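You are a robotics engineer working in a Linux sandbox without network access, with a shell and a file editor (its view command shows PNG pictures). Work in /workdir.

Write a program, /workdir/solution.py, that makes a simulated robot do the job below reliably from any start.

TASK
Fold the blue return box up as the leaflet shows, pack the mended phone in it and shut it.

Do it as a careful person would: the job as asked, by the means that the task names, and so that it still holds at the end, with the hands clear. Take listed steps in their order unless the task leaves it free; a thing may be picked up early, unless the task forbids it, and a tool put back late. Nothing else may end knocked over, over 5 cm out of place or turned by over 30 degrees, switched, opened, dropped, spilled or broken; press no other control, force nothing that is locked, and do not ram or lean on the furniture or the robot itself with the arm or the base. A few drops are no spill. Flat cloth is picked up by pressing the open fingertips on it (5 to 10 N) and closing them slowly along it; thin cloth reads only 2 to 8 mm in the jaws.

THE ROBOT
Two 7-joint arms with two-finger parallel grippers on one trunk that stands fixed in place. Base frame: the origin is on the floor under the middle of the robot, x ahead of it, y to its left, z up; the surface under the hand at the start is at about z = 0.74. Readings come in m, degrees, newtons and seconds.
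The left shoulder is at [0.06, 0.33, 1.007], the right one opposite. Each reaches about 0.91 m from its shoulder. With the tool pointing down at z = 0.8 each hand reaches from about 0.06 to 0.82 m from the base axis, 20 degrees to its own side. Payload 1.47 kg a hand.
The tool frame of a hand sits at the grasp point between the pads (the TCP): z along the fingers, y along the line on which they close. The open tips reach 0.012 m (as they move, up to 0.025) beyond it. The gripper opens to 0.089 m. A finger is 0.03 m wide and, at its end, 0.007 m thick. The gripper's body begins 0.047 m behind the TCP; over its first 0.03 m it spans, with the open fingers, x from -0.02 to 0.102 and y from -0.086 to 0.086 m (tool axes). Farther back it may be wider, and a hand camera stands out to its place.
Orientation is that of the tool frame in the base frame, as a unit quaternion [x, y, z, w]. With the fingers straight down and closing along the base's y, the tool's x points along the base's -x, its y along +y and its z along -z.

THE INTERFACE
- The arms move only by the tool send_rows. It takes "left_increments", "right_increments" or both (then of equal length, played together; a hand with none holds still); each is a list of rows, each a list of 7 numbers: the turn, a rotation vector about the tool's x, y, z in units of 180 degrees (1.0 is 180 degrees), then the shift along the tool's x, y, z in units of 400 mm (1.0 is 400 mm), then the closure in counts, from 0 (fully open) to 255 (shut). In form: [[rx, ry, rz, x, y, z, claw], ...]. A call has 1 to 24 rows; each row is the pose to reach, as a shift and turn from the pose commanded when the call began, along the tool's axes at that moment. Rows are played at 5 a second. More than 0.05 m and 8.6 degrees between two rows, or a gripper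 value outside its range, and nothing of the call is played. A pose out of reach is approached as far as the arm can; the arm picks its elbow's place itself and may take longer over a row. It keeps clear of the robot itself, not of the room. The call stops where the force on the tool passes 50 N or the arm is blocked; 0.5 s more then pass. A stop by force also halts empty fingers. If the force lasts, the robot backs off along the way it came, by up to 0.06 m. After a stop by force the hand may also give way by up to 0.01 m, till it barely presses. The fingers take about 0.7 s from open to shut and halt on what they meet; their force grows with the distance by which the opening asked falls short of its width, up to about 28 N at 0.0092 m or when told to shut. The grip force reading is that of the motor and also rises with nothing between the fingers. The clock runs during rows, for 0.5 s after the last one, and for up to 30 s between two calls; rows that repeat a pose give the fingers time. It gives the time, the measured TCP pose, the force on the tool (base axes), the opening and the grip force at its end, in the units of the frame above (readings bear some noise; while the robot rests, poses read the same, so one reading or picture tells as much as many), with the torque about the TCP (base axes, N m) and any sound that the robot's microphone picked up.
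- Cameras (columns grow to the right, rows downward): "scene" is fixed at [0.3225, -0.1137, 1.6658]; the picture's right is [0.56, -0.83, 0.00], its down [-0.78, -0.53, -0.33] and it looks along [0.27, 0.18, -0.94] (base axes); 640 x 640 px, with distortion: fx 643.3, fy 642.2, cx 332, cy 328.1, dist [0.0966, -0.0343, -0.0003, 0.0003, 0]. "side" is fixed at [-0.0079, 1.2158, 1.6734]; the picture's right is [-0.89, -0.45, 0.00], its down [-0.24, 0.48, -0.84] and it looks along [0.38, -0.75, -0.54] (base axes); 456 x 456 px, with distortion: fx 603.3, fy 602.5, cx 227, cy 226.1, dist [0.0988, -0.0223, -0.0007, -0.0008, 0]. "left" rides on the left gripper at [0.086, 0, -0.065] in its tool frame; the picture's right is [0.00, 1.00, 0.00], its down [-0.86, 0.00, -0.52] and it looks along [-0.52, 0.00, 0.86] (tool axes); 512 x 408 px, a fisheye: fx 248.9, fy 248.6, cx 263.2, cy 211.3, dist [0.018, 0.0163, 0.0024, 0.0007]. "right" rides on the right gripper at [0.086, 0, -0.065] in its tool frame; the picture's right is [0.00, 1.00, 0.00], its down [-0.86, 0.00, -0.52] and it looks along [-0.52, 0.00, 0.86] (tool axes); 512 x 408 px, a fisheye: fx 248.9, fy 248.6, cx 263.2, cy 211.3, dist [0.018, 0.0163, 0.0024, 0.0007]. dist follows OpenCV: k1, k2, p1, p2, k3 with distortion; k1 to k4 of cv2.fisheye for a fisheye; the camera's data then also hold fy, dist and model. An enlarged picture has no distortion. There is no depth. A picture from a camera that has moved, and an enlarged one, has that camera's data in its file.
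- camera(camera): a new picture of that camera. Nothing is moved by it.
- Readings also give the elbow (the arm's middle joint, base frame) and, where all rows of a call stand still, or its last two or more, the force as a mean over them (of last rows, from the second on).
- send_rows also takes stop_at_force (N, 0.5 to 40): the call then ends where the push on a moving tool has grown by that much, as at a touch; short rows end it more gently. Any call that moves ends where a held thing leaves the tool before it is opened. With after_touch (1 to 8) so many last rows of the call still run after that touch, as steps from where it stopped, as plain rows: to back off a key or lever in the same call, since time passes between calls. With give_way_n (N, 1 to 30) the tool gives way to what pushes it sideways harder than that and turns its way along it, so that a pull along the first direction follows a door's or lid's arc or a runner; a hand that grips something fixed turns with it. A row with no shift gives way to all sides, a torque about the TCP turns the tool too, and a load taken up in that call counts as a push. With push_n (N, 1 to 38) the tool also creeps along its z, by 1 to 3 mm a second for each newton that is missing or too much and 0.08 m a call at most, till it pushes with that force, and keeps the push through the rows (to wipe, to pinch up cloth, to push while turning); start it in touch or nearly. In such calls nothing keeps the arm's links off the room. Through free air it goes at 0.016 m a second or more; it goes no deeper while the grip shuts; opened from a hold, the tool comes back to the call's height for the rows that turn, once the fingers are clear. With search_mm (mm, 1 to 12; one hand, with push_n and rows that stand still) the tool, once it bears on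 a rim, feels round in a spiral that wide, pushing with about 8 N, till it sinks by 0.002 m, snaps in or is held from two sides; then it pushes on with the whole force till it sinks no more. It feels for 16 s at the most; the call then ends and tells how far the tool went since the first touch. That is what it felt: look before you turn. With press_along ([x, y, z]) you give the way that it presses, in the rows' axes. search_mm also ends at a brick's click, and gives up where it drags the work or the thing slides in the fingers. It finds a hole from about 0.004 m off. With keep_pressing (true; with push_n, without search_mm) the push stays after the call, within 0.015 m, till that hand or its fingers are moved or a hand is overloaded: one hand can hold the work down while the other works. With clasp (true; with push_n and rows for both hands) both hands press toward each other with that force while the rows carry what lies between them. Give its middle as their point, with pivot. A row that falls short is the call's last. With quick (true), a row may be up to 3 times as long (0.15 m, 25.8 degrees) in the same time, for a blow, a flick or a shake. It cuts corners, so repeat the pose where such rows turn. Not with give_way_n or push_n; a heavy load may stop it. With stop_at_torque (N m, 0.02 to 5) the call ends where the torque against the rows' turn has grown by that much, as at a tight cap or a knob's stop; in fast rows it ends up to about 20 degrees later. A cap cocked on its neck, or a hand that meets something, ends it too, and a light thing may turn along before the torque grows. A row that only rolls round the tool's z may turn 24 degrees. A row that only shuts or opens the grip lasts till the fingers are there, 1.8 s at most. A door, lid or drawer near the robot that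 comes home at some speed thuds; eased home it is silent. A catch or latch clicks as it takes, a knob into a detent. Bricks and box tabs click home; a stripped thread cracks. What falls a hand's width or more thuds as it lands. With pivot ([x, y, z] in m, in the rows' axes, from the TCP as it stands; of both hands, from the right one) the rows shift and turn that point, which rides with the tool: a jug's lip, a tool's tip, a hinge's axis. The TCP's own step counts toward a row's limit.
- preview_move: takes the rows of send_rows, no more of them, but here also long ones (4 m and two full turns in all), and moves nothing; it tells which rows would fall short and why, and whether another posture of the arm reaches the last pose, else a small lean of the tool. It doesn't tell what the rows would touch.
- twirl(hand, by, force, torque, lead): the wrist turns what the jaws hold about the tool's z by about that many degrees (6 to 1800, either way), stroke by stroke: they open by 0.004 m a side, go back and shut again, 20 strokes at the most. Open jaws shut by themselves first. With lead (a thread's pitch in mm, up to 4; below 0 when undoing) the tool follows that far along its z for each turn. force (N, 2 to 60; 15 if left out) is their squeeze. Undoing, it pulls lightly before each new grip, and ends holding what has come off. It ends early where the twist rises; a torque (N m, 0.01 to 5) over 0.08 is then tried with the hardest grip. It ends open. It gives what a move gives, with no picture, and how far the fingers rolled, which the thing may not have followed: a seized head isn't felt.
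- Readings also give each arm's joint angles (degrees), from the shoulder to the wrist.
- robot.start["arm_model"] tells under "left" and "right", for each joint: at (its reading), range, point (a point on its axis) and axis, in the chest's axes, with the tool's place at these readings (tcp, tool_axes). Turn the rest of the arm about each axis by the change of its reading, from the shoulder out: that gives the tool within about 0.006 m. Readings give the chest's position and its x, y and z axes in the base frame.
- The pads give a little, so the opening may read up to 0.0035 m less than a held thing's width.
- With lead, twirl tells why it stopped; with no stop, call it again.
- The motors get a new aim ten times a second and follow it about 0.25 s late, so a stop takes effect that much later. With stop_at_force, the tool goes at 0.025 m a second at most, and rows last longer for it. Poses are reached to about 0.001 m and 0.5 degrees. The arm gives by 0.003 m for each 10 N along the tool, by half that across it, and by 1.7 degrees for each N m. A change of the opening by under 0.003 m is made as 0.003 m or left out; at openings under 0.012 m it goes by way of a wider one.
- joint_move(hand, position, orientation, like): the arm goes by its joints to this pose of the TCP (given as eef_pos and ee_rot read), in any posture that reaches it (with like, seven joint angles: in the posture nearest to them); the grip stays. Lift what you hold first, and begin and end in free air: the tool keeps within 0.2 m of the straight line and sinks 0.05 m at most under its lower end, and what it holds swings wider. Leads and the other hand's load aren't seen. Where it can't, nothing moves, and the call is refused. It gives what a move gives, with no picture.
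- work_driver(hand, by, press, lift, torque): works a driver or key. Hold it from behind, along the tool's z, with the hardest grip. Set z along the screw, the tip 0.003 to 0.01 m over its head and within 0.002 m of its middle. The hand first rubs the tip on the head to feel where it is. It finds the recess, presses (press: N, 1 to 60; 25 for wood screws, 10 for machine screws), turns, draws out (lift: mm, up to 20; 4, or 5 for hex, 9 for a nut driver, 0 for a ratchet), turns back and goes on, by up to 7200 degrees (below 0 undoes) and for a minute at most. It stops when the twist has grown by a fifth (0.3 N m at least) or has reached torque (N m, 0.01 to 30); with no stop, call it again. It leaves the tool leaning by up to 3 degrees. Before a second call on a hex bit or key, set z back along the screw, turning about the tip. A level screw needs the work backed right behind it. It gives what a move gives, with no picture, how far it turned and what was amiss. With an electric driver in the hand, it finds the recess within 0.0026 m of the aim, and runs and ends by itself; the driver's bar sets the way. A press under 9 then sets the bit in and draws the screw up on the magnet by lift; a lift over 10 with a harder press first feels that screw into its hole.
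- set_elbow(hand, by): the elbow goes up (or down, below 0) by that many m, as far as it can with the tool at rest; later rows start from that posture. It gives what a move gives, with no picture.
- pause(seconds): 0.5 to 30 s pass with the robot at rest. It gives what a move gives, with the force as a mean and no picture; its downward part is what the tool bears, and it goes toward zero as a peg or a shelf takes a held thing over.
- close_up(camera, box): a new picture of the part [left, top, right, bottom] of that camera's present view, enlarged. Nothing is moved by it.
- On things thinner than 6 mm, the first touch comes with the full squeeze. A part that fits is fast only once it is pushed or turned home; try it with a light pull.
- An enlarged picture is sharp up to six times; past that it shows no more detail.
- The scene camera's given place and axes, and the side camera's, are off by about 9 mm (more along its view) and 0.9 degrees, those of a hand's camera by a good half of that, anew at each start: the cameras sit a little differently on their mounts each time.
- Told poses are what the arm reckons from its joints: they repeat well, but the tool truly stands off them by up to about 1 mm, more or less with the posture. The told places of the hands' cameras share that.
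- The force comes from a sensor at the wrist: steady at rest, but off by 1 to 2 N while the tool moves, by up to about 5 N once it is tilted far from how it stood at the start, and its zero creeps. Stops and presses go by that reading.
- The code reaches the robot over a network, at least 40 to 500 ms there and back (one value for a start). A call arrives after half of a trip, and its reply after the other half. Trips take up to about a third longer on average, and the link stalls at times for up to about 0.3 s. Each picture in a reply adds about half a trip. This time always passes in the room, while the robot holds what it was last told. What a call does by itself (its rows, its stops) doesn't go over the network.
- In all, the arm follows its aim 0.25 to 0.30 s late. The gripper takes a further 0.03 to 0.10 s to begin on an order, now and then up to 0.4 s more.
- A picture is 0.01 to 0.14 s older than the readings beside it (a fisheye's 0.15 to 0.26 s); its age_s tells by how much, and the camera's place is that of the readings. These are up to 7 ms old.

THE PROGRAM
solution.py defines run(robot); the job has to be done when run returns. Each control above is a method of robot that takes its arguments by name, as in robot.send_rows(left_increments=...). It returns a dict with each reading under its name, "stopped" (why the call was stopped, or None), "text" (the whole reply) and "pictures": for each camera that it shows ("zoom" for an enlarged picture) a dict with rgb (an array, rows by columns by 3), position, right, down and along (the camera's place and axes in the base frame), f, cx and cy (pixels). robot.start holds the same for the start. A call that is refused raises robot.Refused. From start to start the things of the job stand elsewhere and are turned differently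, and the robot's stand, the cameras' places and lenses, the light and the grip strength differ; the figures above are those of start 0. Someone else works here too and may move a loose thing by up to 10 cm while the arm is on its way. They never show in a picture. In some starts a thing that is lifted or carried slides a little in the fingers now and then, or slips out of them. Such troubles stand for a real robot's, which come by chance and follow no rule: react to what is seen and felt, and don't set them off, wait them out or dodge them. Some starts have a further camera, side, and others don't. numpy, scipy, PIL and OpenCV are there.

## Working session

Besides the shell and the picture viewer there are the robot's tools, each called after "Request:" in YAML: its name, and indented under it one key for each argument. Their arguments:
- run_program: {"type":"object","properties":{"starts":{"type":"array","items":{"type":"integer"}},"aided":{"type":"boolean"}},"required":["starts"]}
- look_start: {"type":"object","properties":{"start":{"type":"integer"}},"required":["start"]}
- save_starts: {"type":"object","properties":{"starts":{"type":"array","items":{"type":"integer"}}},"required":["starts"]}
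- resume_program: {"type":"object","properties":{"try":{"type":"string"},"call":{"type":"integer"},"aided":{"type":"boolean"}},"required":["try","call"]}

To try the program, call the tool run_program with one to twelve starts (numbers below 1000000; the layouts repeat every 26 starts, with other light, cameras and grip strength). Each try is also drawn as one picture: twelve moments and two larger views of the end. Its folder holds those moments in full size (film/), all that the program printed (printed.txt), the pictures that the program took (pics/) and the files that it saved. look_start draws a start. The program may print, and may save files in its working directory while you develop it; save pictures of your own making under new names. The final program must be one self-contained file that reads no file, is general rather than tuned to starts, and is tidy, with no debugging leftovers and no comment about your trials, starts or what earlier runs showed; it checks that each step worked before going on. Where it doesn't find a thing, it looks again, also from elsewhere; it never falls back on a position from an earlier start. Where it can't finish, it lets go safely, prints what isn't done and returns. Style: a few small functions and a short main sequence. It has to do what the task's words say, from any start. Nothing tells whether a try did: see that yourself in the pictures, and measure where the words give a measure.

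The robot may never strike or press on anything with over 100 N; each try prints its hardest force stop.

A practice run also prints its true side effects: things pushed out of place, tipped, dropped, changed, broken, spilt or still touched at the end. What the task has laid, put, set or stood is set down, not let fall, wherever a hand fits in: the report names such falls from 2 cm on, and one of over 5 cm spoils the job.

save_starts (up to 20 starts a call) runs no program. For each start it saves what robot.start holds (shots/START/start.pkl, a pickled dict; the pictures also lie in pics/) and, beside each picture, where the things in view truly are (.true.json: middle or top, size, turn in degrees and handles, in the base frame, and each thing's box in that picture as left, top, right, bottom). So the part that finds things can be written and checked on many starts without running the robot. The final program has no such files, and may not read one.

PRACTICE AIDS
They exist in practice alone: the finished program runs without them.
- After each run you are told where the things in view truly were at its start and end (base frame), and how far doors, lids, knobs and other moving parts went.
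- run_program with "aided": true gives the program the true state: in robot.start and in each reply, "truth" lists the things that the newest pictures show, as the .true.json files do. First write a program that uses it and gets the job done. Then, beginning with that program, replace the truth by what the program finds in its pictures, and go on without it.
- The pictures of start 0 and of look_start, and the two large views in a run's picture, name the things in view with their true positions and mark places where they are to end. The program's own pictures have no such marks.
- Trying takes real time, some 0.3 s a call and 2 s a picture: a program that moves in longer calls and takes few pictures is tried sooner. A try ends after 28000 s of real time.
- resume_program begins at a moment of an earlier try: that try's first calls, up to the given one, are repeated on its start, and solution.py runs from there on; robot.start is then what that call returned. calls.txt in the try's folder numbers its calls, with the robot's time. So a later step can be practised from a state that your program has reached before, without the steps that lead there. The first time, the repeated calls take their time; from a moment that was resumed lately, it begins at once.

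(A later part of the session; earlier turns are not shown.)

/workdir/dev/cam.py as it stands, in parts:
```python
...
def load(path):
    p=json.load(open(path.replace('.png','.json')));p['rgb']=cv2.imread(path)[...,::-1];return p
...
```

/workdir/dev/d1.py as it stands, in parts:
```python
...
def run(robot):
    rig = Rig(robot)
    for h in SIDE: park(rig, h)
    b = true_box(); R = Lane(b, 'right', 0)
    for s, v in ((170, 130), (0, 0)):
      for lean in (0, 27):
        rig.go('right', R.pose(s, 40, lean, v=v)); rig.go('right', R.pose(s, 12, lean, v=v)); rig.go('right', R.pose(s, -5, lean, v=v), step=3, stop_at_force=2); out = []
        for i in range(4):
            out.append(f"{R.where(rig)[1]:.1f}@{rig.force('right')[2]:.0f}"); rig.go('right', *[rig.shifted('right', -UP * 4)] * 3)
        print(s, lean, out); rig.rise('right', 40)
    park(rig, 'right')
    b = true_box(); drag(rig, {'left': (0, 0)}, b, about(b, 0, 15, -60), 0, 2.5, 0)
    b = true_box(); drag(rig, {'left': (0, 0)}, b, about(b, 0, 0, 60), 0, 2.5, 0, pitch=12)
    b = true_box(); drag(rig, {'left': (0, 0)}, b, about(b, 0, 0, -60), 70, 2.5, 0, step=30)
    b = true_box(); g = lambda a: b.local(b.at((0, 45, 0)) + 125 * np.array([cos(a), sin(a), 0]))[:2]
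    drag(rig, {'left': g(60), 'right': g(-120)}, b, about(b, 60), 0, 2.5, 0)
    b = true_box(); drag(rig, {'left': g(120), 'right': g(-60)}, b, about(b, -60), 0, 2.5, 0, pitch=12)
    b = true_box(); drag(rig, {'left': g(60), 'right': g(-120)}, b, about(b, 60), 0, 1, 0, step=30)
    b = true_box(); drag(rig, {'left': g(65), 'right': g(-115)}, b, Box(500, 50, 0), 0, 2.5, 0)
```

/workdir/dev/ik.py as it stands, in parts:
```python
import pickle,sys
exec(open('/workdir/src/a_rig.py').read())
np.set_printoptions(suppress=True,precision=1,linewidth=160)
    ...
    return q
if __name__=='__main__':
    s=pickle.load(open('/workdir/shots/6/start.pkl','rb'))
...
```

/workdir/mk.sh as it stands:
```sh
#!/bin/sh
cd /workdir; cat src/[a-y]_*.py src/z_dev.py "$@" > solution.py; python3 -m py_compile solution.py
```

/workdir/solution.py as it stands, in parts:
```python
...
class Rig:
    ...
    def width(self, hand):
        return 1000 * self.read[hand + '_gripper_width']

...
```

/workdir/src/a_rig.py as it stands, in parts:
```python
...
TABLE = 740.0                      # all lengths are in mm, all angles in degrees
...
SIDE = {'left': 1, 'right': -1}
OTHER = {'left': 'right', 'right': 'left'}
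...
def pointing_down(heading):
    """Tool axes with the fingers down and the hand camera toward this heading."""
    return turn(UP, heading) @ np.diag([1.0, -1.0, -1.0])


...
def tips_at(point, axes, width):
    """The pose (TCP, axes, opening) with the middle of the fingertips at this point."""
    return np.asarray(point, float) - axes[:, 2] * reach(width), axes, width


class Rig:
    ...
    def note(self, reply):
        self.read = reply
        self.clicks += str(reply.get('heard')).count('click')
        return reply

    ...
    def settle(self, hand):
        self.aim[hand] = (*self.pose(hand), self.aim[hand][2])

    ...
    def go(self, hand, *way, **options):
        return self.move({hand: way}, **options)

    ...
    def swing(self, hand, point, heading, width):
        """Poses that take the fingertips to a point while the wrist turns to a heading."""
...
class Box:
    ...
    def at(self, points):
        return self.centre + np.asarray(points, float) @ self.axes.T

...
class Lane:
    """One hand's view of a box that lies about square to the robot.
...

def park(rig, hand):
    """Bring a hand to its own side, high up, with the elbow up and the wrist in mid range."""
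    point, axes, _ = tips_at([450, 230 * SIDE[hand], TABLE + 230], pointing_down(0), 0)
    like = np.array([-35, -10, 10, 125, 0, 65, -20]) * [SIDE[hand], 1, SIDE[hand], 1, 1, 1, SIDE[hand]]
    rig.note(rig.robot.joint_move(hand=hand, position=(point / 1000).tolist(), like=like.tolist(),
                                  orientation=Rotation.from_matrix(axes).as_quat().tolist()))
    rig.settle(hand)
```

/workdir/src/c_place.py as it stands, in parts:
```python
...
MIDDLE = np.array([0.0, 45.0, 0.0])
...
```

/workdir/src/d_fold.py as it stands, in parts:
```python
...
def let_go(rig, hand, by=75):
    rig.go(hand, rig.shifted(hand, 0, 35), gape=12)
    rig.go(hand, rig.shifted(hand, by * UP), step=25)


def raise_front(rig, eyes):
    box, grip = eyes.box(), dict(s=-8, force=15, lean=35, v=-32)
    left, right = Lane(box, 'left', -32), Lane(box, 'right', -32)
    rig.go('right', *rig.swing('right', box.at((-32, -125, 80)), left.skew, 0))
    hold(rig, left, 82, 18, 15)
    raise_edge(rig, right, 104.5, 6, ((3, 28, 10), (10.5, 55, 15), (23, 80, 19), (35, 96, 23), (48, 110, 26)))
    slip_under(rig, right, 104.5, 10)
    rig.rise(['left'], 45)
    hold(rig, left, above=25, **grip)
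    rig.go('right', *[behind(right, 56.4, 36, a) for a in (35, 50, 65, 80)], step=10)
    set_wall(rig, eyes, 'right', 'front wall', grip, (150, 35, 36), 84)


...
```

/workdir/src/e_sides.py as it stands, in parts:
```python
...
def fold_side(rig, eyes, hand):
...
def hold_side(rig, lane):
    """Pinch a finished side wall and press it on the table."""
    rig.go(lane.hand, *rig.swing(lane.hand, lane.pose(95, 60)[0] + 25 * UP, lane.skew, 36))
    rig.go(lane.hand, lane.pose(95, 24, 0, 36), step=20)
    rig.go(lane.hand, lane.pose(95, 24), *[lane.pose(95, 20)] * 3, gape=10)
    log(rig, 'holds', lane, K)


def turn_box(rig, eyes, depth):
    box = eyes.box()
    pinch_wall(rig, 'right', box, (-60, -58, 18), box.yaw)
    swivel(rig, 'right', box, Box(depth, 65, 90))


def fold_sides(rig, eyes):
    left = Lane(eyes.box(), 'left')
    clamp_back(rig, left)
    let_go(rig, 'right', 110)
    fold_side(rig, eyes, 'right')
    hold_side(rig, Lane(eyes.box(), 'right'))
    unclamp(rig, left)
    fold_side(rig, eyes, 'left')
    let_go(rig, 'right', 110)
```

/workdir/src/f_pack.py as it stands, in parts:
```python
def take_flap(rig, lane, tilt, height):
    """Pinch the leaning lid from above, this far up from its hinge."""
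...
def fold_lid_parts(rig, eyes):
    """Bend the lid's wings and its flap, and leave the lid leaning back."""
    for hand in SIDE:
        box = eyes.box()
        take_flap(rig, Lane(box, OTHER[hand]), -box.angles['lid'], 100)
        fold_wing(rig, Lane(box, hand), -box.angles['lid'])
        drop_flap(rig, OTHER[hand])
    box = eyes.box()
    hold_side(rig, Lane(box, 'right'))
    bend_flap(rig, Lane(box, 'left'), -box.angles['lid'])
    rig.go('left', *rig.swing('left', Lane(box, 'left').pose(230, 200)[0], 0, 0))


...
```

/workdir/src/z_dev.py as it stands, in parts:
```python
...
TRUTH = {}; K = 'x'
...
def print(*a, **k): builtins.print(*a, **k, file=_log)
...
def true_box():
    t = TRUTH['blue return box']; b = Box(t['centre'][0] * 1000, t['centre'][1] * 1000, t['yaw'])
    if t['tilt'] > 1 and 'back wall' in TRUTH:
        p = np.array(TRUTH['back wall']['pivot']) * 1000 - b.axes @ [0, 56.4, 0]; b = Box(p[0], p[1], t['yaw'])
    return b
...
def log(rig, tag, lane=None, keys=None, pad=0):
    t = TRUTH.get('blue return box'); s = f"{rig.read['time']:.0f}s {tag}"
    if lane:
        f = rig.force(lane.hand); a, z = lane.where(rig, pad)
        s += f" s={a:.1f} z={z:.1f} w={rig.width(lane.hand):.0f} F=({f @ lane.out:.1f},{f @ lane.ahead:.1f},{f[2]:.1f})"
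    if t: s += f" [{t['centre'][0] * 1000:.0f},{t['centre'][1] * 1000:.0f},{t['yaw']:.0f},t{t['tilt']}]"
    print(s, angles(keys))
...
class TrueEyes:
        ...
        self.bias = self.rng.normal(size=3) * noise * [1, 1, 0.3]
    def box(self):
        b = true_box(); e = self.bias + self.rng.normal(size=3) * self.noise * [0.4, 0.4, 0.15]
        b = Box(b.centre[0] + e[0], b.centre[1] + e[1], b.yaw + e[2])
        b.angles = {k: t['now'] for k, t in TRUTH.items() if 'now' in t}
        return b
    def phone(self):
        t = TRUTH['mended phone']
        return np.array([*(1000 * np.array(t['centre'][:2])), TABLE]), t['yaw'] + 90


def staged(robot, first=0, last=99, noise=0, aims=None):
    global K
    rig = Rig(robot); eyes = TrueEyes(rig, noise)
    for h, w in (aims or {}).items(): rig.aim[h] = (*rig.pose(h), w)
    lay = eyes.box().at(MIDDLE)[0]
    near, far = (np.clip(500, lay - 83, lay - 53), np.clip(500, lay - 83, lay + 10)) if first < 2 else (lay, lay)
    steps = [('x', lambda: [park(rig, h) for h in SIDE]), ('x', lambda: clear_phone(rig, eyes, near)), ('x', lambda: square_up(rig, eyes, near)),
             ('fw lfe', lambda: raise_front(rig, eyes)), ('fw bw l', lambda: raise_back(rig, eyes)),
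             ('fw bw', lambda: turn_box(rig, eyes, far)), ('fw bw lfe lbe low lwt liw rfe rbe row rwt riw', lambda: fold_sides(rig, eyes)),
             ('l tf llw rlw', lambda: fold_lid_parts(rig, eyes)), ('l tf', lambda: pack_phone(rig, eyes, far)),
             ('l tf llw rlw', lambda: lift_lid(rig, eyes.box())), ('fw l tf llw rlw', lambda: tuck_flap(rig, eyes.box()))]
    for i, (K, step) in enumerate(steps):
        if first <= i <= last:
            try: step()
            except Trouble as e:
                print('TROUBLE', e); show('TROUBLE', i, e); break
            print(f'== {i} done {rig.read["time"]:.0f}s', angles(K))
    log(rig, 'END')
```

```bash
cd /workdir; python3 - <<'E'
s=open('src/a_rig.py').read()
old=s[s.index('def park(rig, hand):'):]
new='''def park(rig, hand):
    """Bring a hand to its own side, high up; the right elbow goes inward, away from the room's wall."""
    point, axes, _ = tips_at([450, 230 * SIDE[hand], TABLE + 230], pointing_down(0), 0)
    like = {'left': [-30, -14, 14, 127, 4, 67, -18], 'right': [-45, -24, 52, 126, 20, 70, -3]}[hand]
    rig.note(rig.robot.joint_move(hand=hand, position=(point / 1000).tolist(), like=like,
                                  orientation=Rotation.from_matrix(axes).as_quat().tolist()))
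    rig.settle(hand)
'''
open('src/a_rig.py','w').write(s.replace(old,new))
s=open('src/f_pack.py').read()
s=s.replace("hold_side(rig, Lane(box, 'right'))","hold_side(rig, Lane(box, 'right', 25))")
s=s.replace("""        box = eyes.box()
        take_flap(rig, Lane(box, OTHER[hand])""","""        park(rig, 'right')
        box = eyes.box()
        take_flap(rig, Lane(box, OTHER[hand])""")
open('src/f_pack.py','w').write(s)
s=open('src/d_fold.py').read()
s=s.replace("""def raise_front(rig, eyes):
""","""def raise_front(rig, eyes):
    park(rig, 'right')
""")
open('src/d_fold.py','w').write(s)
s=open('src/e_sides.py').read()
s=s.replace("""    let_go(rig, 'right', 110)
    fold_side(rig, eyes, 'right')""","""    let_go(rig, 'right', 110)
    park(rig, 'right')
    fold_side(rig, eyes, 'right')""")
open('src/e_sides.py','w').write(s)
s=open('src/z_dev.py').read()
s=s.replace('''    def box(self):
        b = true_box(); e''','''    shots = None
    def shoot(self, tag):
        if self.shots is None: return
        import pickle, inspect
        self.rig.note(self.rig.robot.pause(seconds=0.5)); pics = {}
        for cam in ('scene', 'left', 'right'):
            p = dict(self.rig.note(self.rig.robot.camera(camera=cam))['pictures'][cam]); p['rgb'] = cv2.imencode('.png', p['rgb'])[1]; pics[cam] = p
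        tag += ' ' + '<'.join(f.function for f in inspect.stack()[2:4])
        pickle.dump(dict(tag=tag, pics=pics, truth=dict(TRUTH), time=self.rig.read['time']), open(f'look{self.shots:03d}.pkl', 'wb')); self.shots += 1
    def box(self):
        self.shoot('box')
        b = true_box(); e''').replace('''    def phone(self):
''','''    def phone(self):
        self.shoot('phone')
''')
s=s.replace('''def staged(robot, first=0, last=99, noise=0, aims=None):''','''def dev_calib(rig, eyes):
    for h in SIDE: park(rig, h)
    middle = eyes.box().at(MIDDLE)
    for h in SIDE:
        for heading in (-80 * SIDE[h], 0, 80 * SIDE[h]):
            rig.go(h, *rig.swing(h, [min(middle[0], 560), middle[1] + 30 * SIDE[h], TABLE + 170], heading, 0))
            eyes.shoot('calib ' + h)
        park(rig, h)


def staged(robot, first=0, last=99, noise=0, aims=None, shots=None):''')
s=s.replace("steps = [('x', lambda: [park(rig, h) for h in SIDE]),","eyes.shots = shots\n    steps = [('x', lambda: dev_calib(rig, eyes)),")
s=s.replace("    log(rig, 'END')","    eyes.shoot('end'); log(rig, 'END')")
open('src/z_dev.py','w').write(s)
E
cat > dev/x1.py <<'E'
def run(robot):
    staged(robot, shots=0, noise=1)
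E
./mk.sh dev/x1.py
```

```text
(no output)
```

Request:
run_program:
  starts: [5,22,2,18]
  aided: true

```text
start 5: the program crashed; ended at 9 s after 4 calls; force stops 0; side effects: none; picture: runs/074_start5/film.png
truly, at the start (base frame, m): blue return box middle [0.392, -0.018, 0.741], turned -40.0 degrees; mended phone middle [0.392, -0.277, 0.748], turned -53.0 degrees; blue return box inside top [0.395, -0.015, 0.743], turned -40.0 degrees; blue return box lid middle [0.495, 0.103, 0.741], turned to -0.0 degrees (shut 90.0, open 0.0); blue return box back wall middle [0.444, 0.043, 0.741], turned to -0.0 degrees (shut 90.0, open 0.0); blue return box left lid wing middle [0.417, 0.172, 0.741], turned to 0.0 degrees (shut 90.0, open 0.0); blue return box left back ear middle [0.352, 0.119, 0.741], turned to 0.0 degrees (shut 90.0, open 0.0); blue return box tuck flap middle [0.544, 0.16, 0.741], turned to -0.0 degrees (shut 90.0, open 0.0); blue return box right lid wing middle [0.576, 0.037, 0.741], turned to 0.0 degrees (shut 90.0, open 0.0); blue return box right back ear middle [0.534, -0.036, 0.741], turned to 0.0 degrees (shut 90.0, open 0.0); blue return box left outer wall middle [0.299, 0.061, 0.741], turned to -0.0 degrees (shut 90.0, open 0.0); blue return box left wall top middle [0.278, 0.079, 0.741], turned to 0.0 degrees (shut 90.0, open 0.0); blue return box right outer wall middle [0.485, -0.098, 0.741], turned to 0.0 degrees (shut 90.0, open 0.0); blue return box left inner wall middle [0.257, 0.096, 0.741], turned to 0.0 degrees (shut 90.0, open 0.0); blue return box front wall middle [0.34, -0.08, 0.741], turned to 0.0 degrees (shut 90.0, open 0.0); blue return box right wall top middle [0.506, -0.116, 0.741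], turned to 0.0 degrees (shut 90.0, open 0.0)
truly, at the end (base frame, m): blue return box middle [0.392, -0.018, 0.741], turned -40.0 degrees; mended phone middle [0.392, -0.277, 0.748], turned -53.0 degrees; blue return box inside top [0.395, -0.015, 0.743], turned -40.0 degrees; blue return box left lid wing middle [0.417, 0.172, 0.741], turned to 0.0 degrees (shut 90.0, open 0.0); blue return box right front ear middle [0.432, -0.156, 0.741], turned to -0.0 degrees (shut 90.0, open 0.0); blue return box tuck flap middle [0.544, 0.16, 0.741], turned to -0.0 degrees (shut 90.0, open 0.0); blue return box right inner wall middle [0.527, -0.133, 0.741], turned to 0.0 degrees (shut 90.0, open 0.0); blue return box right wall top middle [0.506, -0.116, 0.741], turned to 0.0 degrees (shut 90.0, open 0.0); blue return box lid middle [0.495, 0.103, 0.741], turned to -0.0 degrees (shut 90.0, open 0.0); blue return box right outer wall middle [0.485, -0.098, 0.741], turned to 0.0 degrees (shut 90.0, open 0.0); blue return box left back ear middle [0.352, 0.119, 0.741], turned to 0.0 degrees (shut 90.0, open 0.0); blue return box front wall middle [0.34, -0.08, 0.741], turned to 0.0 degrees (shut 90.0, open 0.0); blue return box back wall middle [0.444, 0.043, 0.741], turned to -0.0 degrees (shut 90.0, open 0.0); blue return box right back ear middle [0.534, -0.036, 0.741], turned to 0.0 degrees (shut 90.0, open 0.0); blue return box left outer wall middle [0.299, 0.061, 0.741], turned to -0.0 degrees (shut 90.0, open 0.0); blue return box left wall top middle [0.278, 0.079, 0.741], turned to 0.0 degrees (shut 90.0, open 0.0)
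truly, parts that move: blue return box lid turns from 90 (shut) to 0 (open) degrees: -0 at the start, -0 to -0 on the way, -0 at the end; blue return box back wall turns from 90 (shut) to 0 (open) degrees: -0 at the start, -0 to -0 on the way, -0 at the end; blue return box left lid wing turns from 90 (shut) to 0 (open) degrees: 0 at the start, 0 to 0 on the way, 0 at the end; blue return box left back ear turns from 90 (shut) to 0 (open) degrees: 0 at the start, 0 to 0 on the way, 0 at the end; blue return box tuck flap turns from 90 (shut) to 0 (open) degrees: -0 at the start, -0 to -0 on the way, -0 at the end; blue return box right lid wing turns from 90 (shut) to 0 (open) degrees: 0 at the start, 0 to 0 on the way, 0 at the end; blue return box right back ear turns from 90 (shut) to 0 (open) degrees: 0 at the start, 0 to 0 on the way, 0 at the end; blue return box left outer wall turns from 90 (shut) to 0 (open) degrees: -0 at the start, -0 to -0 on the way, -0 at the end
Traceback (most recent call last):
  File "solution.py", line 767, in run
    staged(robot, shots=0, noise=1)
    ~~~~~~^^^^^^^^^^^^^^^^^^^^^^^^^
  File "solution.py", line 761, in staged
    try: step()
         ~~~~^^
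  File "solution.py", line 754, in <lambda>
    steps = [('x', lambda: dev_calib(rig, eyes)), ('x', lambda: clear_phone(rig, eyes, near)), ('x', lambda: square_up(rig, eyes, near)),
                           ~~~~~~~~~^^^^^^^^^^^
  File "solution.py", line 739, in dev_calib
    middle = eyes.box().at(MIDDLE)
             ~~~~~~~~^^
  File "solution.py", line 726, in box
    self.shoot('box')
    ~~~~~~~~~~^^^^^^^
  File "solution.py", line 722, in shoot
    p = dict(self.rig.note(self.rig.robot.camera(camera=cam))['pictures'][cam]); p['rgb'] = cv2.imencode('.png', p['rgb'])[1]; pics[cam] = p
             ~~~~~~~~~~~~~^^^^^^^^^^^^^^^^^^^^^^^^^^^^^^^^^^^
  File "solution.py", line 682, in _noted
    _trace.write(' '.join(f'{x:.0f}' for x in [reply['time'], *[v for h in SIDE for v in (*(1000 * np.array(reply[h + '_eef_pos'])), *(1000 * np.array(reply[h + '_elbow'])), *reply[h + '_joint angles'])]]) + '\n')
                                               ~~~~~^^^^^^^^
KeyError: 'time'

start 22: the program crashed; ended at 10 s after 4 calls; force stops 0; side effects: none; picture: runs/074_start22/film.png
truly, at the start (base frame, m): blue return box middle [0.564, 0.123, 0.741], turned 18.0 degrees; mended phone middle [0.773, -0.12, 0.748], turned 179.0 degrees; blue return box inside top [0.563, 0.127, 0.743], turned 18.0 degrees; blue return box lid middle [0.515, 0.275, 0.741], turned to -0.0 degrees (shut 90.0, open 0.0); blue return box left lid wing middle [0.415, 0.244, 0.741], turned to 0.0 degrees (shut 90.0, open 0.0); blue return box back wall middle [0.539, 0.2, 0.741], turned to -0.0 degrees (shut 90.0, open 0.0); blue return box tuck flap middle [0.491, 0.346, 0.741], turned to -0.0 degrees (shut 90.0, open 0.0); blue return box left back ear middle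 [0.426, 0.161, 0.741], turned to 0.0 degrees (shut 90.0, open 0.0); blue return box right lid wing middle [0.613, 0.309, 0.741], turned to 0.0 degrees (shut 90.0, open 0.0); blue return box left outer wall middle [0.448, 0.085, 0.741], turned to -0.0 degrees (shut 90.0, open 0.0); blue return box left wall top middle [0.422, 0.077, 0.741], turned to -0.0 degrees (shut 90.0, open 0.0); blue return box right back ear middle [0.653, 0.236, 0.741], turned to 0.0 degrees (shut 90.0, open 0.0); blue return box left inner wall middle [0.397, 0.068, 0.741], turned to -0.0 degrees (shut 90.0, open 0.0); blue return box right outer wall middle [0.681, 0.162, 0.741], turned to -0.0 degrees (shut 90.0, open 0.0); blue return box front wall middle [0.59, 0.047, 0.741], turned to 0.0 degrees (shut 90.0, open 0.0); blue return box left front ear middle [0.476, 0.011, 0.741], turned to -0.0 degrees (shut 90.0, open 0.0)
truly, at the end (base frame, m): blue return box middle [0.564, 0.123, 0.741], turned 18.0 degrees; mended phone middle [0.773, -0.12, 0.748], turned 179.0 degrees; blue return box inside top [0.563, 0.127, 0.743], turned 18.0 degrees; blue return box left lid wing middle [0.415, 0.244, 0.741], turned to 0.0 degrees (shut 90.0, open 0.0); blue return box left back ear middle [0.426, 0.161, 0.741], turned to 0.0 degrees (shut 90.0, open 0.0); blue return box lid middle [0.515, 0.275, 0.741], turned to -0.0 degrees (shut 90.0, open 0.0); blue return box back wall middle [0.539, 0.2, 0.741], turned to -0.0 degrees (shut 90.0, open 0.0); blue return box tuck flap middle [0.491, 0.346, 0.741], turned to -0.0 degrees (shut 90.0, open 0.0); blue return box left outer wall middle [0.448, 0.085, 0.741], turned to -0.0 degrees (shut 90.0, open 0.0); blue return box left wall top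 middle [0.422, 0.077, 0.741], turned to -0.0 degrees (shut 90.0, open 0.0); blue return box left inner wall middle [0.397, 0.068, 0.741], turned to -0.0 degrees (shut 90.0, open 0.0); blue return box right lid wing middle [0.613, 0.309, 0.741], turned to 0.0 degrees (shut 90.0, open 0.0); blue return box right back ear middle [0.653, 0.236, 0.741], turned to 0.0 degrees (shut 90.0, open 0.0); blue return box left front ear middle [0.476, 0.011, 0.741], turned to -0.0 degrees (shut 90.0, open 0.0); blue return box front wall middle [0.59, 0.047, 0.741], turned to 0.0 degrees (shut 90.0, open 0.0); blue return box right outer wall middle [0.681, 0.162, 0.741], turned to -0.0 degrees (shut 90.0, open 0.0)
truly, parts that move: blue return box lid turns from 90 (shut) to 0 (open) degrees: -0 at the start, -0 to -0 on the way, -0 at the end; blue return box left lid wing turns from 90 (shut) to 0 (open) degrees: 0 at the start, 0 to 0 on the way, 0 at the end; blue return box back wall turns from 90 (shut) to 0 (open) degrees: -0 at the start, -0 to -0 on the way, -0 at the end; blue return box tuck flap turns from 90 (shut) to 0 (open) degrees: -0 at the start, -0 to -0 on the way, -0 at the end; blue return box left back ear turns from 90 (shut) to 0 (open) degrees: 0 at the start, 0 to 0 on the way, 0 at the end; blue return box right lid wing turns from 90 (shut) to 0 (open) degrees: 0 at the start, 0 to 0 on the way, 0 at the end; blue return box left outer wall turns from 90 (shut) to 0 (open) degrees: -0 at the start, -0 to -0 on the way, -0 at the end; blue return box left wall top turns from 90 (shut) to 0 (open) degrees: -0 at the start, -0 to -0 on the way, -0 at the end
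Traceback (most recent call last):
  File "solution.py", line 767, in run
    staged(robot, shots=0, noise=1)
    ~~~~~~^^^^^^^^^^^^^^^^^^^^^^^^^
  File "solution.py", line 761, in staged
    try: step()
         ~~~~^^
  File "solution.py", line 754, in <lambda>
    steps = [('x', lambda: dev_calib(rig, eyes)), ('x', lambda: clear_phone(rig, eyes, near)), ('x', lambda: square_up(rig, eyes, near)),
                           ~~~~~~~~~^^^^^^^^^^^
  File "solution.py", line 739, in dev_calib
    middle = eyes.box().at(MIDDLE)
             ~~~~~~~~^^
  File "solution.py", line 726, in box
    self.shoot('box')
    ~~~~~~~~~~^^^^^^^
  File "solution.py", line 722, in shoot
    p = dict(self.rig.note(self.rig.robot.camera(camera=cam))['pictures'][cam]); p['rgb'] = cv2.imencode('.png', p['rgb'])[1]; pics[cam] = p
             ~~~~~~~~~~~~~^^^^^^^^^^^^^^^^^^^^^^^^^^^^^^^^^^^
  File "solution.py", line 682, in _noted
    _trace.write(' '.join(f'{x:.0f}' for x in [reply['time'], *[v for h in SIDE for v in (*(1000 * np.array(reply[h + '_eef_pos'])), *(1000 * np.array(reply[h + '_elbow'])), *reply[h + '_joint angles'])]]) + '\n')
                                               ~~~~~^^^^^^^^
KeyError: 'time'

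start 2: the program crashed; ended at 8 s after 4 calls; force stops 0; side effects: none; picture: runs/074_start2/film.png
truly, at the start (base frame, m): blue return box middle [0.541, 0.148, 0.741], turned -156.0 degrees; mended phone middle [0.435, -0.172, 0.748], turned 141.0 degrees; blue return box inside top [0.543, 0.144, 0.743], turned -156.0 degrees; blue return box right lid wing middle [0.513, -0.042, 0.741], turned to 0.0 degrees (shut 90.0, open 0.0); blue return box right back ear middle [0.465, 0.026, 0.741], turned to 0.0 degrees (shut 90.0, open 0.0); blue return box tuck flap middle [0.638, -0.066, 0.741], turned to -0.0 degrees (shut 90.0, open 0.0); blue return box lid middle [0.607, 0.002, 0.741], turned to -0.0 degrees (shut 90.0, open 0.0); blue return box right inner wall middle [0.38, 0.075, 0.741], turned to 0.0 degrees (shut 90.0, open 0.0); blue return box right front ear middle [0.4, 0.171, 0.741], turned to -0.0 degrees (shut 90.0, open 0.0); blue return box right wall top middle [0.405, 0.086, 0.741], turned to 0.0 degrees (shut 90.0, open 0.0); blue return box right outer wall middle [0.43, 0.097, 0.741], turned to 0.0 degrees (shut 90.0, open 0.0); blue return box front wall middle [0.508, 0.221, 0.741], turned to 0.0 degrees (shut 90.0, open 0.0); blue return box back wall middle [0.575, 0.074, 0.741], turned to -0.0 degrees (shut 90.0, open 0.0); blue return box left front ear middle [0.618, 0.269, 0.741], turned to -0.0 degrees (shut 90.0, open 0.0); blue return box left lid wing middle [0.703, 0.044, 0.741], turned to 0.0 degrees (shut 90.0, open 0.0); blue return box left outer wall middle [0.653, 0.198, 0.741], turned to 0.0 degrees (shut 90.0, open 0.0)
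truly, at the end (base frame, m): blue return box middle [0.541, 0.148, 0.741], turned -156.0 degrees; mended phone middle [0.435, -0.172, 0.748], turned 141.0 degrees; blue return box inside top [0.543, 0.144, 0.743], turned -156.0 degrees; blue return box front wall middle [0.508, 0.221, 0.741], turned to 0.0 degrees (shut 90.0, open 0.0); blue return box right front ear middle [0.4, 0.171, 0.741], turned to -0.0 degrees (shut 90.0, open 0.0); blue return box right outer wall middle [0.43, 0.097, 0.741], turned to 0.0 degrees (shut 90.0, open 0.0); blue return box right wall top middle [0.405, 0.086, 0.741], turned to 0.0 degrees (shut 90.0, open 0.0); blue return box right inner wall middle [0.38, 0.075, 0.741], turned to 0.0 degrees (shut 90.0, open 0.0); blue return box left front ear middle [0.618, 0.269, 0.741], turned to -0.0 degrees (shut 90.0, open 0.0); blue return box right lid wing middle [0.513, -0.042, 0.741], turned to 0.0 degrees (shut 90.0, open 0.0); blue return box back wall middle [0.575, 0.074, 0.741], turned to -0.0 degrees (shut 90.0, open 0.0); blue return box right back ear middle [0.465, 0.026, 0.741], turned to 0.0 degrees (shut 90.0, open 0.0); blue return box left outer wall middle [0.653, 0.198, 0.741], turned to 0.0 degrees (shut 90.0, open 0.0); blue return box left wall top middle [0.678, 0.209, 0.741], turned to 0.0 degrees (shut 90.0, open 0.0); blue return box tuck flap middle [0.638, -0.066, 0.741], turned to -0.0 degrees (shut 90.0, open 0.0); blue return box left inner wall middle [0.702, 0.22, 0.741], turned to 0.0 degrees (shut 90.0, open 0.0)
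truly, parts that move: blue return box right lid wing turns from 90 (shut) to 0 (open) degrees: 0 at the start, 0 to 0 on the way, 0 at the end; blue return box right back ear turns from 90 (shut) to 0 (open) degrees: 0 at the start, 0 to 0 on the way, 0 at the end; blue return box tuck flap turns from 90 (shut) to 0 (open) degrees: -0 at the start, -0 to -0 on the way, -0 at the end; blue return box lid turns from 90 (shut) to 0 (open) degrees: -0 at the start, -0 to -0 on the way, -0 at the end; blue return box right inner wall turns from 90 (shut) to 0 (open) degrees: 0 at the start, 0 to 0 on the way, 0 at the end; blue return box right front ear turns from 90 (shut) to 0 (open) degrees: -0 at the start, -0 to -0 on the way, -0 at the end; blue return box right wall top turns from 90 (shut) to 0 (open) degrees: 0 at the start, 0 to 0 on the way, 0 at the end; blue return box right outer wall turns from 90 (shut) to 0 (open) degrees: 0 at the start, 0 to 0 on the way, 0 at the end
Traceback (most recent call last):
  File "solution.py", line 767, in run
    staged(robot, shots=0, noise=1)
    ~~~~~~^^^^^^^^^^^^^^^^^^^^^^^^^
  File "solution.py", line 761, in staged
    try: step()
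         ~~~~^^
  File "solution.py", line 754, in <lambda>
    steps = [('x', lambda: dev_calib(rig, eyes)), ('x', lambda: clear_phone(rig, eyes, near)), ('x', lambda: square_up(rig, eyes, near)),
                           ~~~~~~~~~^^^^^^^^^^^
  File "solution.py", line 739, in dev_calib
    middle = eyes.box().at(MIDDLE)
             ~~~~~~~~^^
  File "solution.py", line 726, in box
    self.shoot('box')
    ~~~~~~~~~~^^^^^^^
  File "solution.py", line 722, in shoot
    p = dict(self.rig.note(self.rig.robot.camera(camera=cam))['pictures'][cam]); p['rgb'] = cv2.imencode('.png', p['rgb'])[1]; pics[cam] = p
             ~~~~~~~~~~~~~^^^^^^^^^^^^^^^^^^^^^^^^^^^^^^^^^^^
  File "solution.py", line 682, in _noted
    _trace.write(' '.join(f'{x:.0f}' for x in [reply['time'], *[v for h in SIDE for v in (*(1000 * np.array(reply[h + '_eef_pos'])), *(1000 * np.array(reply[h + '_elbow'])), *reply[h + '_joint angles'])]]) + '\n')
                                               ~~~~~^^^^^^^^
KeyError: 'time'

start 18: the program crashed; ended at 10 s after 4 calls; force stops 0; side effects: none; picture: runs/074_start18/film.png
truly, at the start (base frame, m): blue return box middle [0.489, -0.018, 0.741], turned 134.0 degrees; mended phone middle [0.581, -0.238, 0.748], turned 122.0 degrees; blue return box inside top [0.486, -0.021, 0.743], turned 134.0 degrees; blue return box tuck flap middle [0.319, -0.18, 0.741], turned to -0.0 degrees (shut 90.0, open 0.0); blue return box lid middle [0.373, -0.128, 0.741], turned to -0.0 degrees (shut 90.0, open 0.0); blue return box left lid wing middle [0.444, -0.205, 0.741], turned to 0.0 degrees (shut 90.0, open 0.0); blue return box right wall top middle [0.385, 0.09, 0.741], turned to 0.0 degrees (shut 90.0, open 0.0); blue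 return box right inner wall middle [0.367, 0.11, 0.741], turned to 0.0 degrees (shut 90.0, open 0.0); blue return box right outer wall middle [0.404, 0.07, 0.741], turned to 0.0 degrees (shut 90.0, open 0.0); blue return box right lid wing middle [0.3, -0.054, 0.741], turned to 0.0 degrees (shut 90.0, open 0.0); blue return box right back ear middle [0.349, 0.013, 0.741], turned to 0.0 degrees (shut 90.0, open 0.0); blue return box right front ear middle [0.464, 0.123, 0.741], turned to -0.0 degrees (shut 90.0, open 0.0); blue return box back wall middle [0.43, -0.074, 0.741], turned to -0.0 degrees (shut 90.0, open 0.0); blue return box left back ear middle [0.514, -0.159, 0.741], turned to 0.0 degrees (shut 90.0, open 0.0); blue return box front wall middle [0.547, 0.037, 0.741], turned to 0.0 degrees (shut 90.0, open 0.0); blue return box left outer wall middle [0.573, -0.107, 0.741], turned to -0.0 degrees (shut 90.0, open 0.0)
truly, at the end (base frame, m): blue return box middle [0.489, -0.018, 0.741], turned 134.0 degrees; mended phone middle [0.581, -0.238, 0.748], turned 122.0 degrees; blue return box inside top [0.486, -0.021, 0.743], turned 134.0 degrees; blue return box left lid wing middle [0.444, -0.205, 0.741], turned to 0.0 degrees (shut 90.0, open 0.0); blue return box left back ear middle [0.514, -0.159, 0.741], turned to 0.0 degrees (shut 90.0, open 0.0); blue return box right front ear middle [0.464, 0.123, 0.741], turned to -0.0 degrees (shut 90.0, open 0.0); blue return box lid middle [0.373, -0.128, 0.741], turned to -0.0 degrees (shut 90.0, open 0.0); blue return box tuck flap middle [0.319, -0.18, 0.741], turned to -0.0 degrees (shut 90.0, open 0.0); blue return box right inner wall middle [0.367, 0.11, 0.741], turned to 0.0 degrees (shut 90.0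, open 0.0); blue return box right wall top middle [0.385, 0.09, 0.741], turned to 0.0 degrees (shut 90.0, open 0.0); blue return box back wall middle [0.43, -0.074, 0.741], turned to -0.0 degrees (shut 90.0, open 0.0); blue return box right outer wall middle [0.404, 0.07, 0.741], turned to 0.0 degrees (shut 90.0, open 0.0); blue return box left outer wall middle [0.573, -0.107, 0.741], turned to -0.0 degrees (shut 90.0, open 0.0); blue return box left wall top middle [0.592, -0.127, 0.741], turned to 0.0 degrees (shut 90.0, open 0.0); blue return box left inner wall middle [0.611, -0.146, 0.741], turned to 0.0 degrees (shut 90.0, open 0.0); blue return box front wall middle [0.547, 0.037, 0.741], turned to 0.0 degrees (shut 90.0, open 0.0)
truly, parts that move: blue return box tuck flap turns from 90 (shut) to 0 (open) degrees: -0 at the start, -0 to -0 on the way, -0 at the end; blue return box lid turns from 90 (shut) to 0 (open) degrees: -0 at the start, -0 to -0 on the way, -0 at the end; blue return box left lid wing turns from 90 (shut) to 0 (open) degrees: 0 at the start, 0 to 0 on the way, 0 at the end; blue return box right wall top turns from 90 (shut) to 0 (open) degrees: 0 at the start, 0 to 0 on the way, 0 at the end; blue return box right inner wall turns from 90 (shut) to 0 (open) degrees: 0 at the start, 0 to 0 on the way, 0 at the end; blue return box right outer wall turns from 90 (shut) to 0 (open) degrees: 0 at the start, 0 to 0 on the way, 0 at the end; blue return box right lid wing turns from 90 (shut) to 0 (open) degrees: 0 at the start, 0 to 0 on the way, 0 at the end; blue return box right back ear turns from 90 (shut) to 0 (open) degrees: 0 at the start, 0 to 0 on the way, 0 at the end
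Traceback (most recent call last):
  File "solution.py", line 767, in run
    staged(robot, shots=0, noise=1)
    ~~~~~~^^^^^^^^^^^^^^^^^^^^^^^^^
  File "solution.py", line 761, in staged
    try: step()
         ~~~~^^
  File "solution.py", line 754, in <lambda>
    steps = [('x', lambda: dev_calib(rig, eyes)), ('x', lambda: clear_phone(rig, eyes, near)), ('x', lambda: square_up(rig, eyes, near)),
                           ~~~~~~~~~^^^^^^^^^^^
  File "solution.py", line 739, in dev_calib
    middle = eyes.box().at(MIDDLE)
             ~~~~~~~~^^
  File "solution.py", line 726, in box
    self.shoot('box')
    ~~~~~~~~~~^^^^^^^
  File "solution.py", line 722, in shoot
    p = dict(self.rig.note(self.rig.robot.camera(camera=cam))['pictures'][cam]); p['rgb'] = cv2.imencode('.png', p['rgb'])[1]; pics[cam] = p
             ~~~~~~~~~~~~~^^^^^^^^^^^^^^^^^^^^^^^^^^^^^^^^^^^
  File "solution.py", line 682, in _noted
    _trace.write(' '.join(f'{x:.0f}' for x in [reply['time'], *[v for h in SIDE for v in (*(1000 * np.array(reply[h + '_eef_pos'])), *(1000 * np.array(reply[h + '_elbow'])), *reply[h + '_joint angles'])]]) + '\n')
                                               ~~~~~^^^^^^^^
KeyError: 'time'
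```

```bash
cd /workdir; for d in runs/074*; do echo $d; grep -n "==\|TROUBLE\|STOP\|HEARD" $d/log.txt | grep -v "left the tool" | cut -c1-170; awk 'BEGIN{m=0}{if($19<m){m=$19;t=$1}}END{print "min elbow y",m,"at",t}' $d/trace.txt; done
```

```text
runs/074_start18
min elbow y -366 at 0
runs/074_start2
min elbow y -322 at 0
runs/074_start22
min elbow y -373 at 0
runs/074_start5
min elbow y -231 at 8
```

```bash
cd /workdir; sed -i "s/dict(self.rig.note(self.rig.robot.camera(camera=cam))\['pictures'\]\[cam\])/dict(self.rig.robot.camera(camera=cam)['pictures'][cam])/" src/z_dev.py
cat > dev/mock.py <<'E'
"""Kinematic stand-in for the robot: catches slips in the code and rows that are too long."""
import pickle, json, glob, os, sys, tempfile, runpy, numpy as np
from scipy.spatial.transform import Rotation
class Robot:
    class Refused(Exception): pass
    def __init__(self, n=9):
        self.start = pickle.load(open(f'/workdir/shots/{n}/start.pkl', 'rb')); T = {}
        for f in glob.glob(f'/workdir/shots/{n}/pics/*.true.json'):
            d = json.load(open(f))
            for t in (d if isinstance(d, list) else d.get('things', d)): T[t['name']] = t
        self.start['truth'] = list(T.values()); self.s = dict(self.start); self.n = 0
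    def reply(self, dt):
        self.s = dict(self.s, time=self.s['time'] + dt, stopped=None, pictures={}); self.n += 1; return self.s
    def send_rows(self, left_increments=None, right_increments=None, **o):
        self.s = dict(self.s)
        for h, rows in (('left', left_increments), ('right', right_increments)):
            if rows is None: continue
            assert 1 <= len(rows) <= 24; json.dumps(rows); json.dumps(o); a = np.array([[0] * 7] + rows, float)
            assert np.linalg.norm(np.diff(a[:, 3:6], axis=0), axis=1).max() * 400 <= 50
            r = Rotation.from_rotvec(a[:, :3] * np.pi); assert np.degrees((r[:-1].inv() * r[1:]).magnitude()).max() <= 8.6
            R = Rotation.from_quat(self.s[h + '_ee_rot'])
            self.s[h + '_eef_pos'] = (self.s[h + '_eef_pos'] + R.apply(a[-1, 3:6] * .4)).tolist(); self.s[h + '_ee_rot'] = (R * r[-1]).as_quat().tolist()
            w = .0888 * (1 - a[-1, 6] / 255); self.s[h + '_gripper_width'] = .05 if abs(w - .03) < 1e-4 else w; n = len(rows)
        return self.reply(n / 5 + .5)
    def joint_move(self, hand, position, orientation, like=None):
        json.dumps([position, orientation, like]); self.s = dict(self.s, **{hand + '_eef_pos': position, hand + '_ee_rot': orientation}); return self.reply(3)
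    def pause(self, seconds): return self.reply(seconds)
    def camera(self, camera): return dict(pictures={camera: self.start['pictures'][camera]}, stopped=None, text='')
if __name__ == '__main__':
    os.chdir(tempfile.mkdtemp()); r = Robot(); g = runpy.run_path('/workdir/solution.py'); g['run'](r); print('mock ok', r.n, 'calls', round(r.s['time']), 's')
E
./mk.sh dev/x1.py; python3 dev/mock.py
```

```text
TROUBLE 1 the phone could not be moved out of the way
mock ok 74 calls 99 s
```

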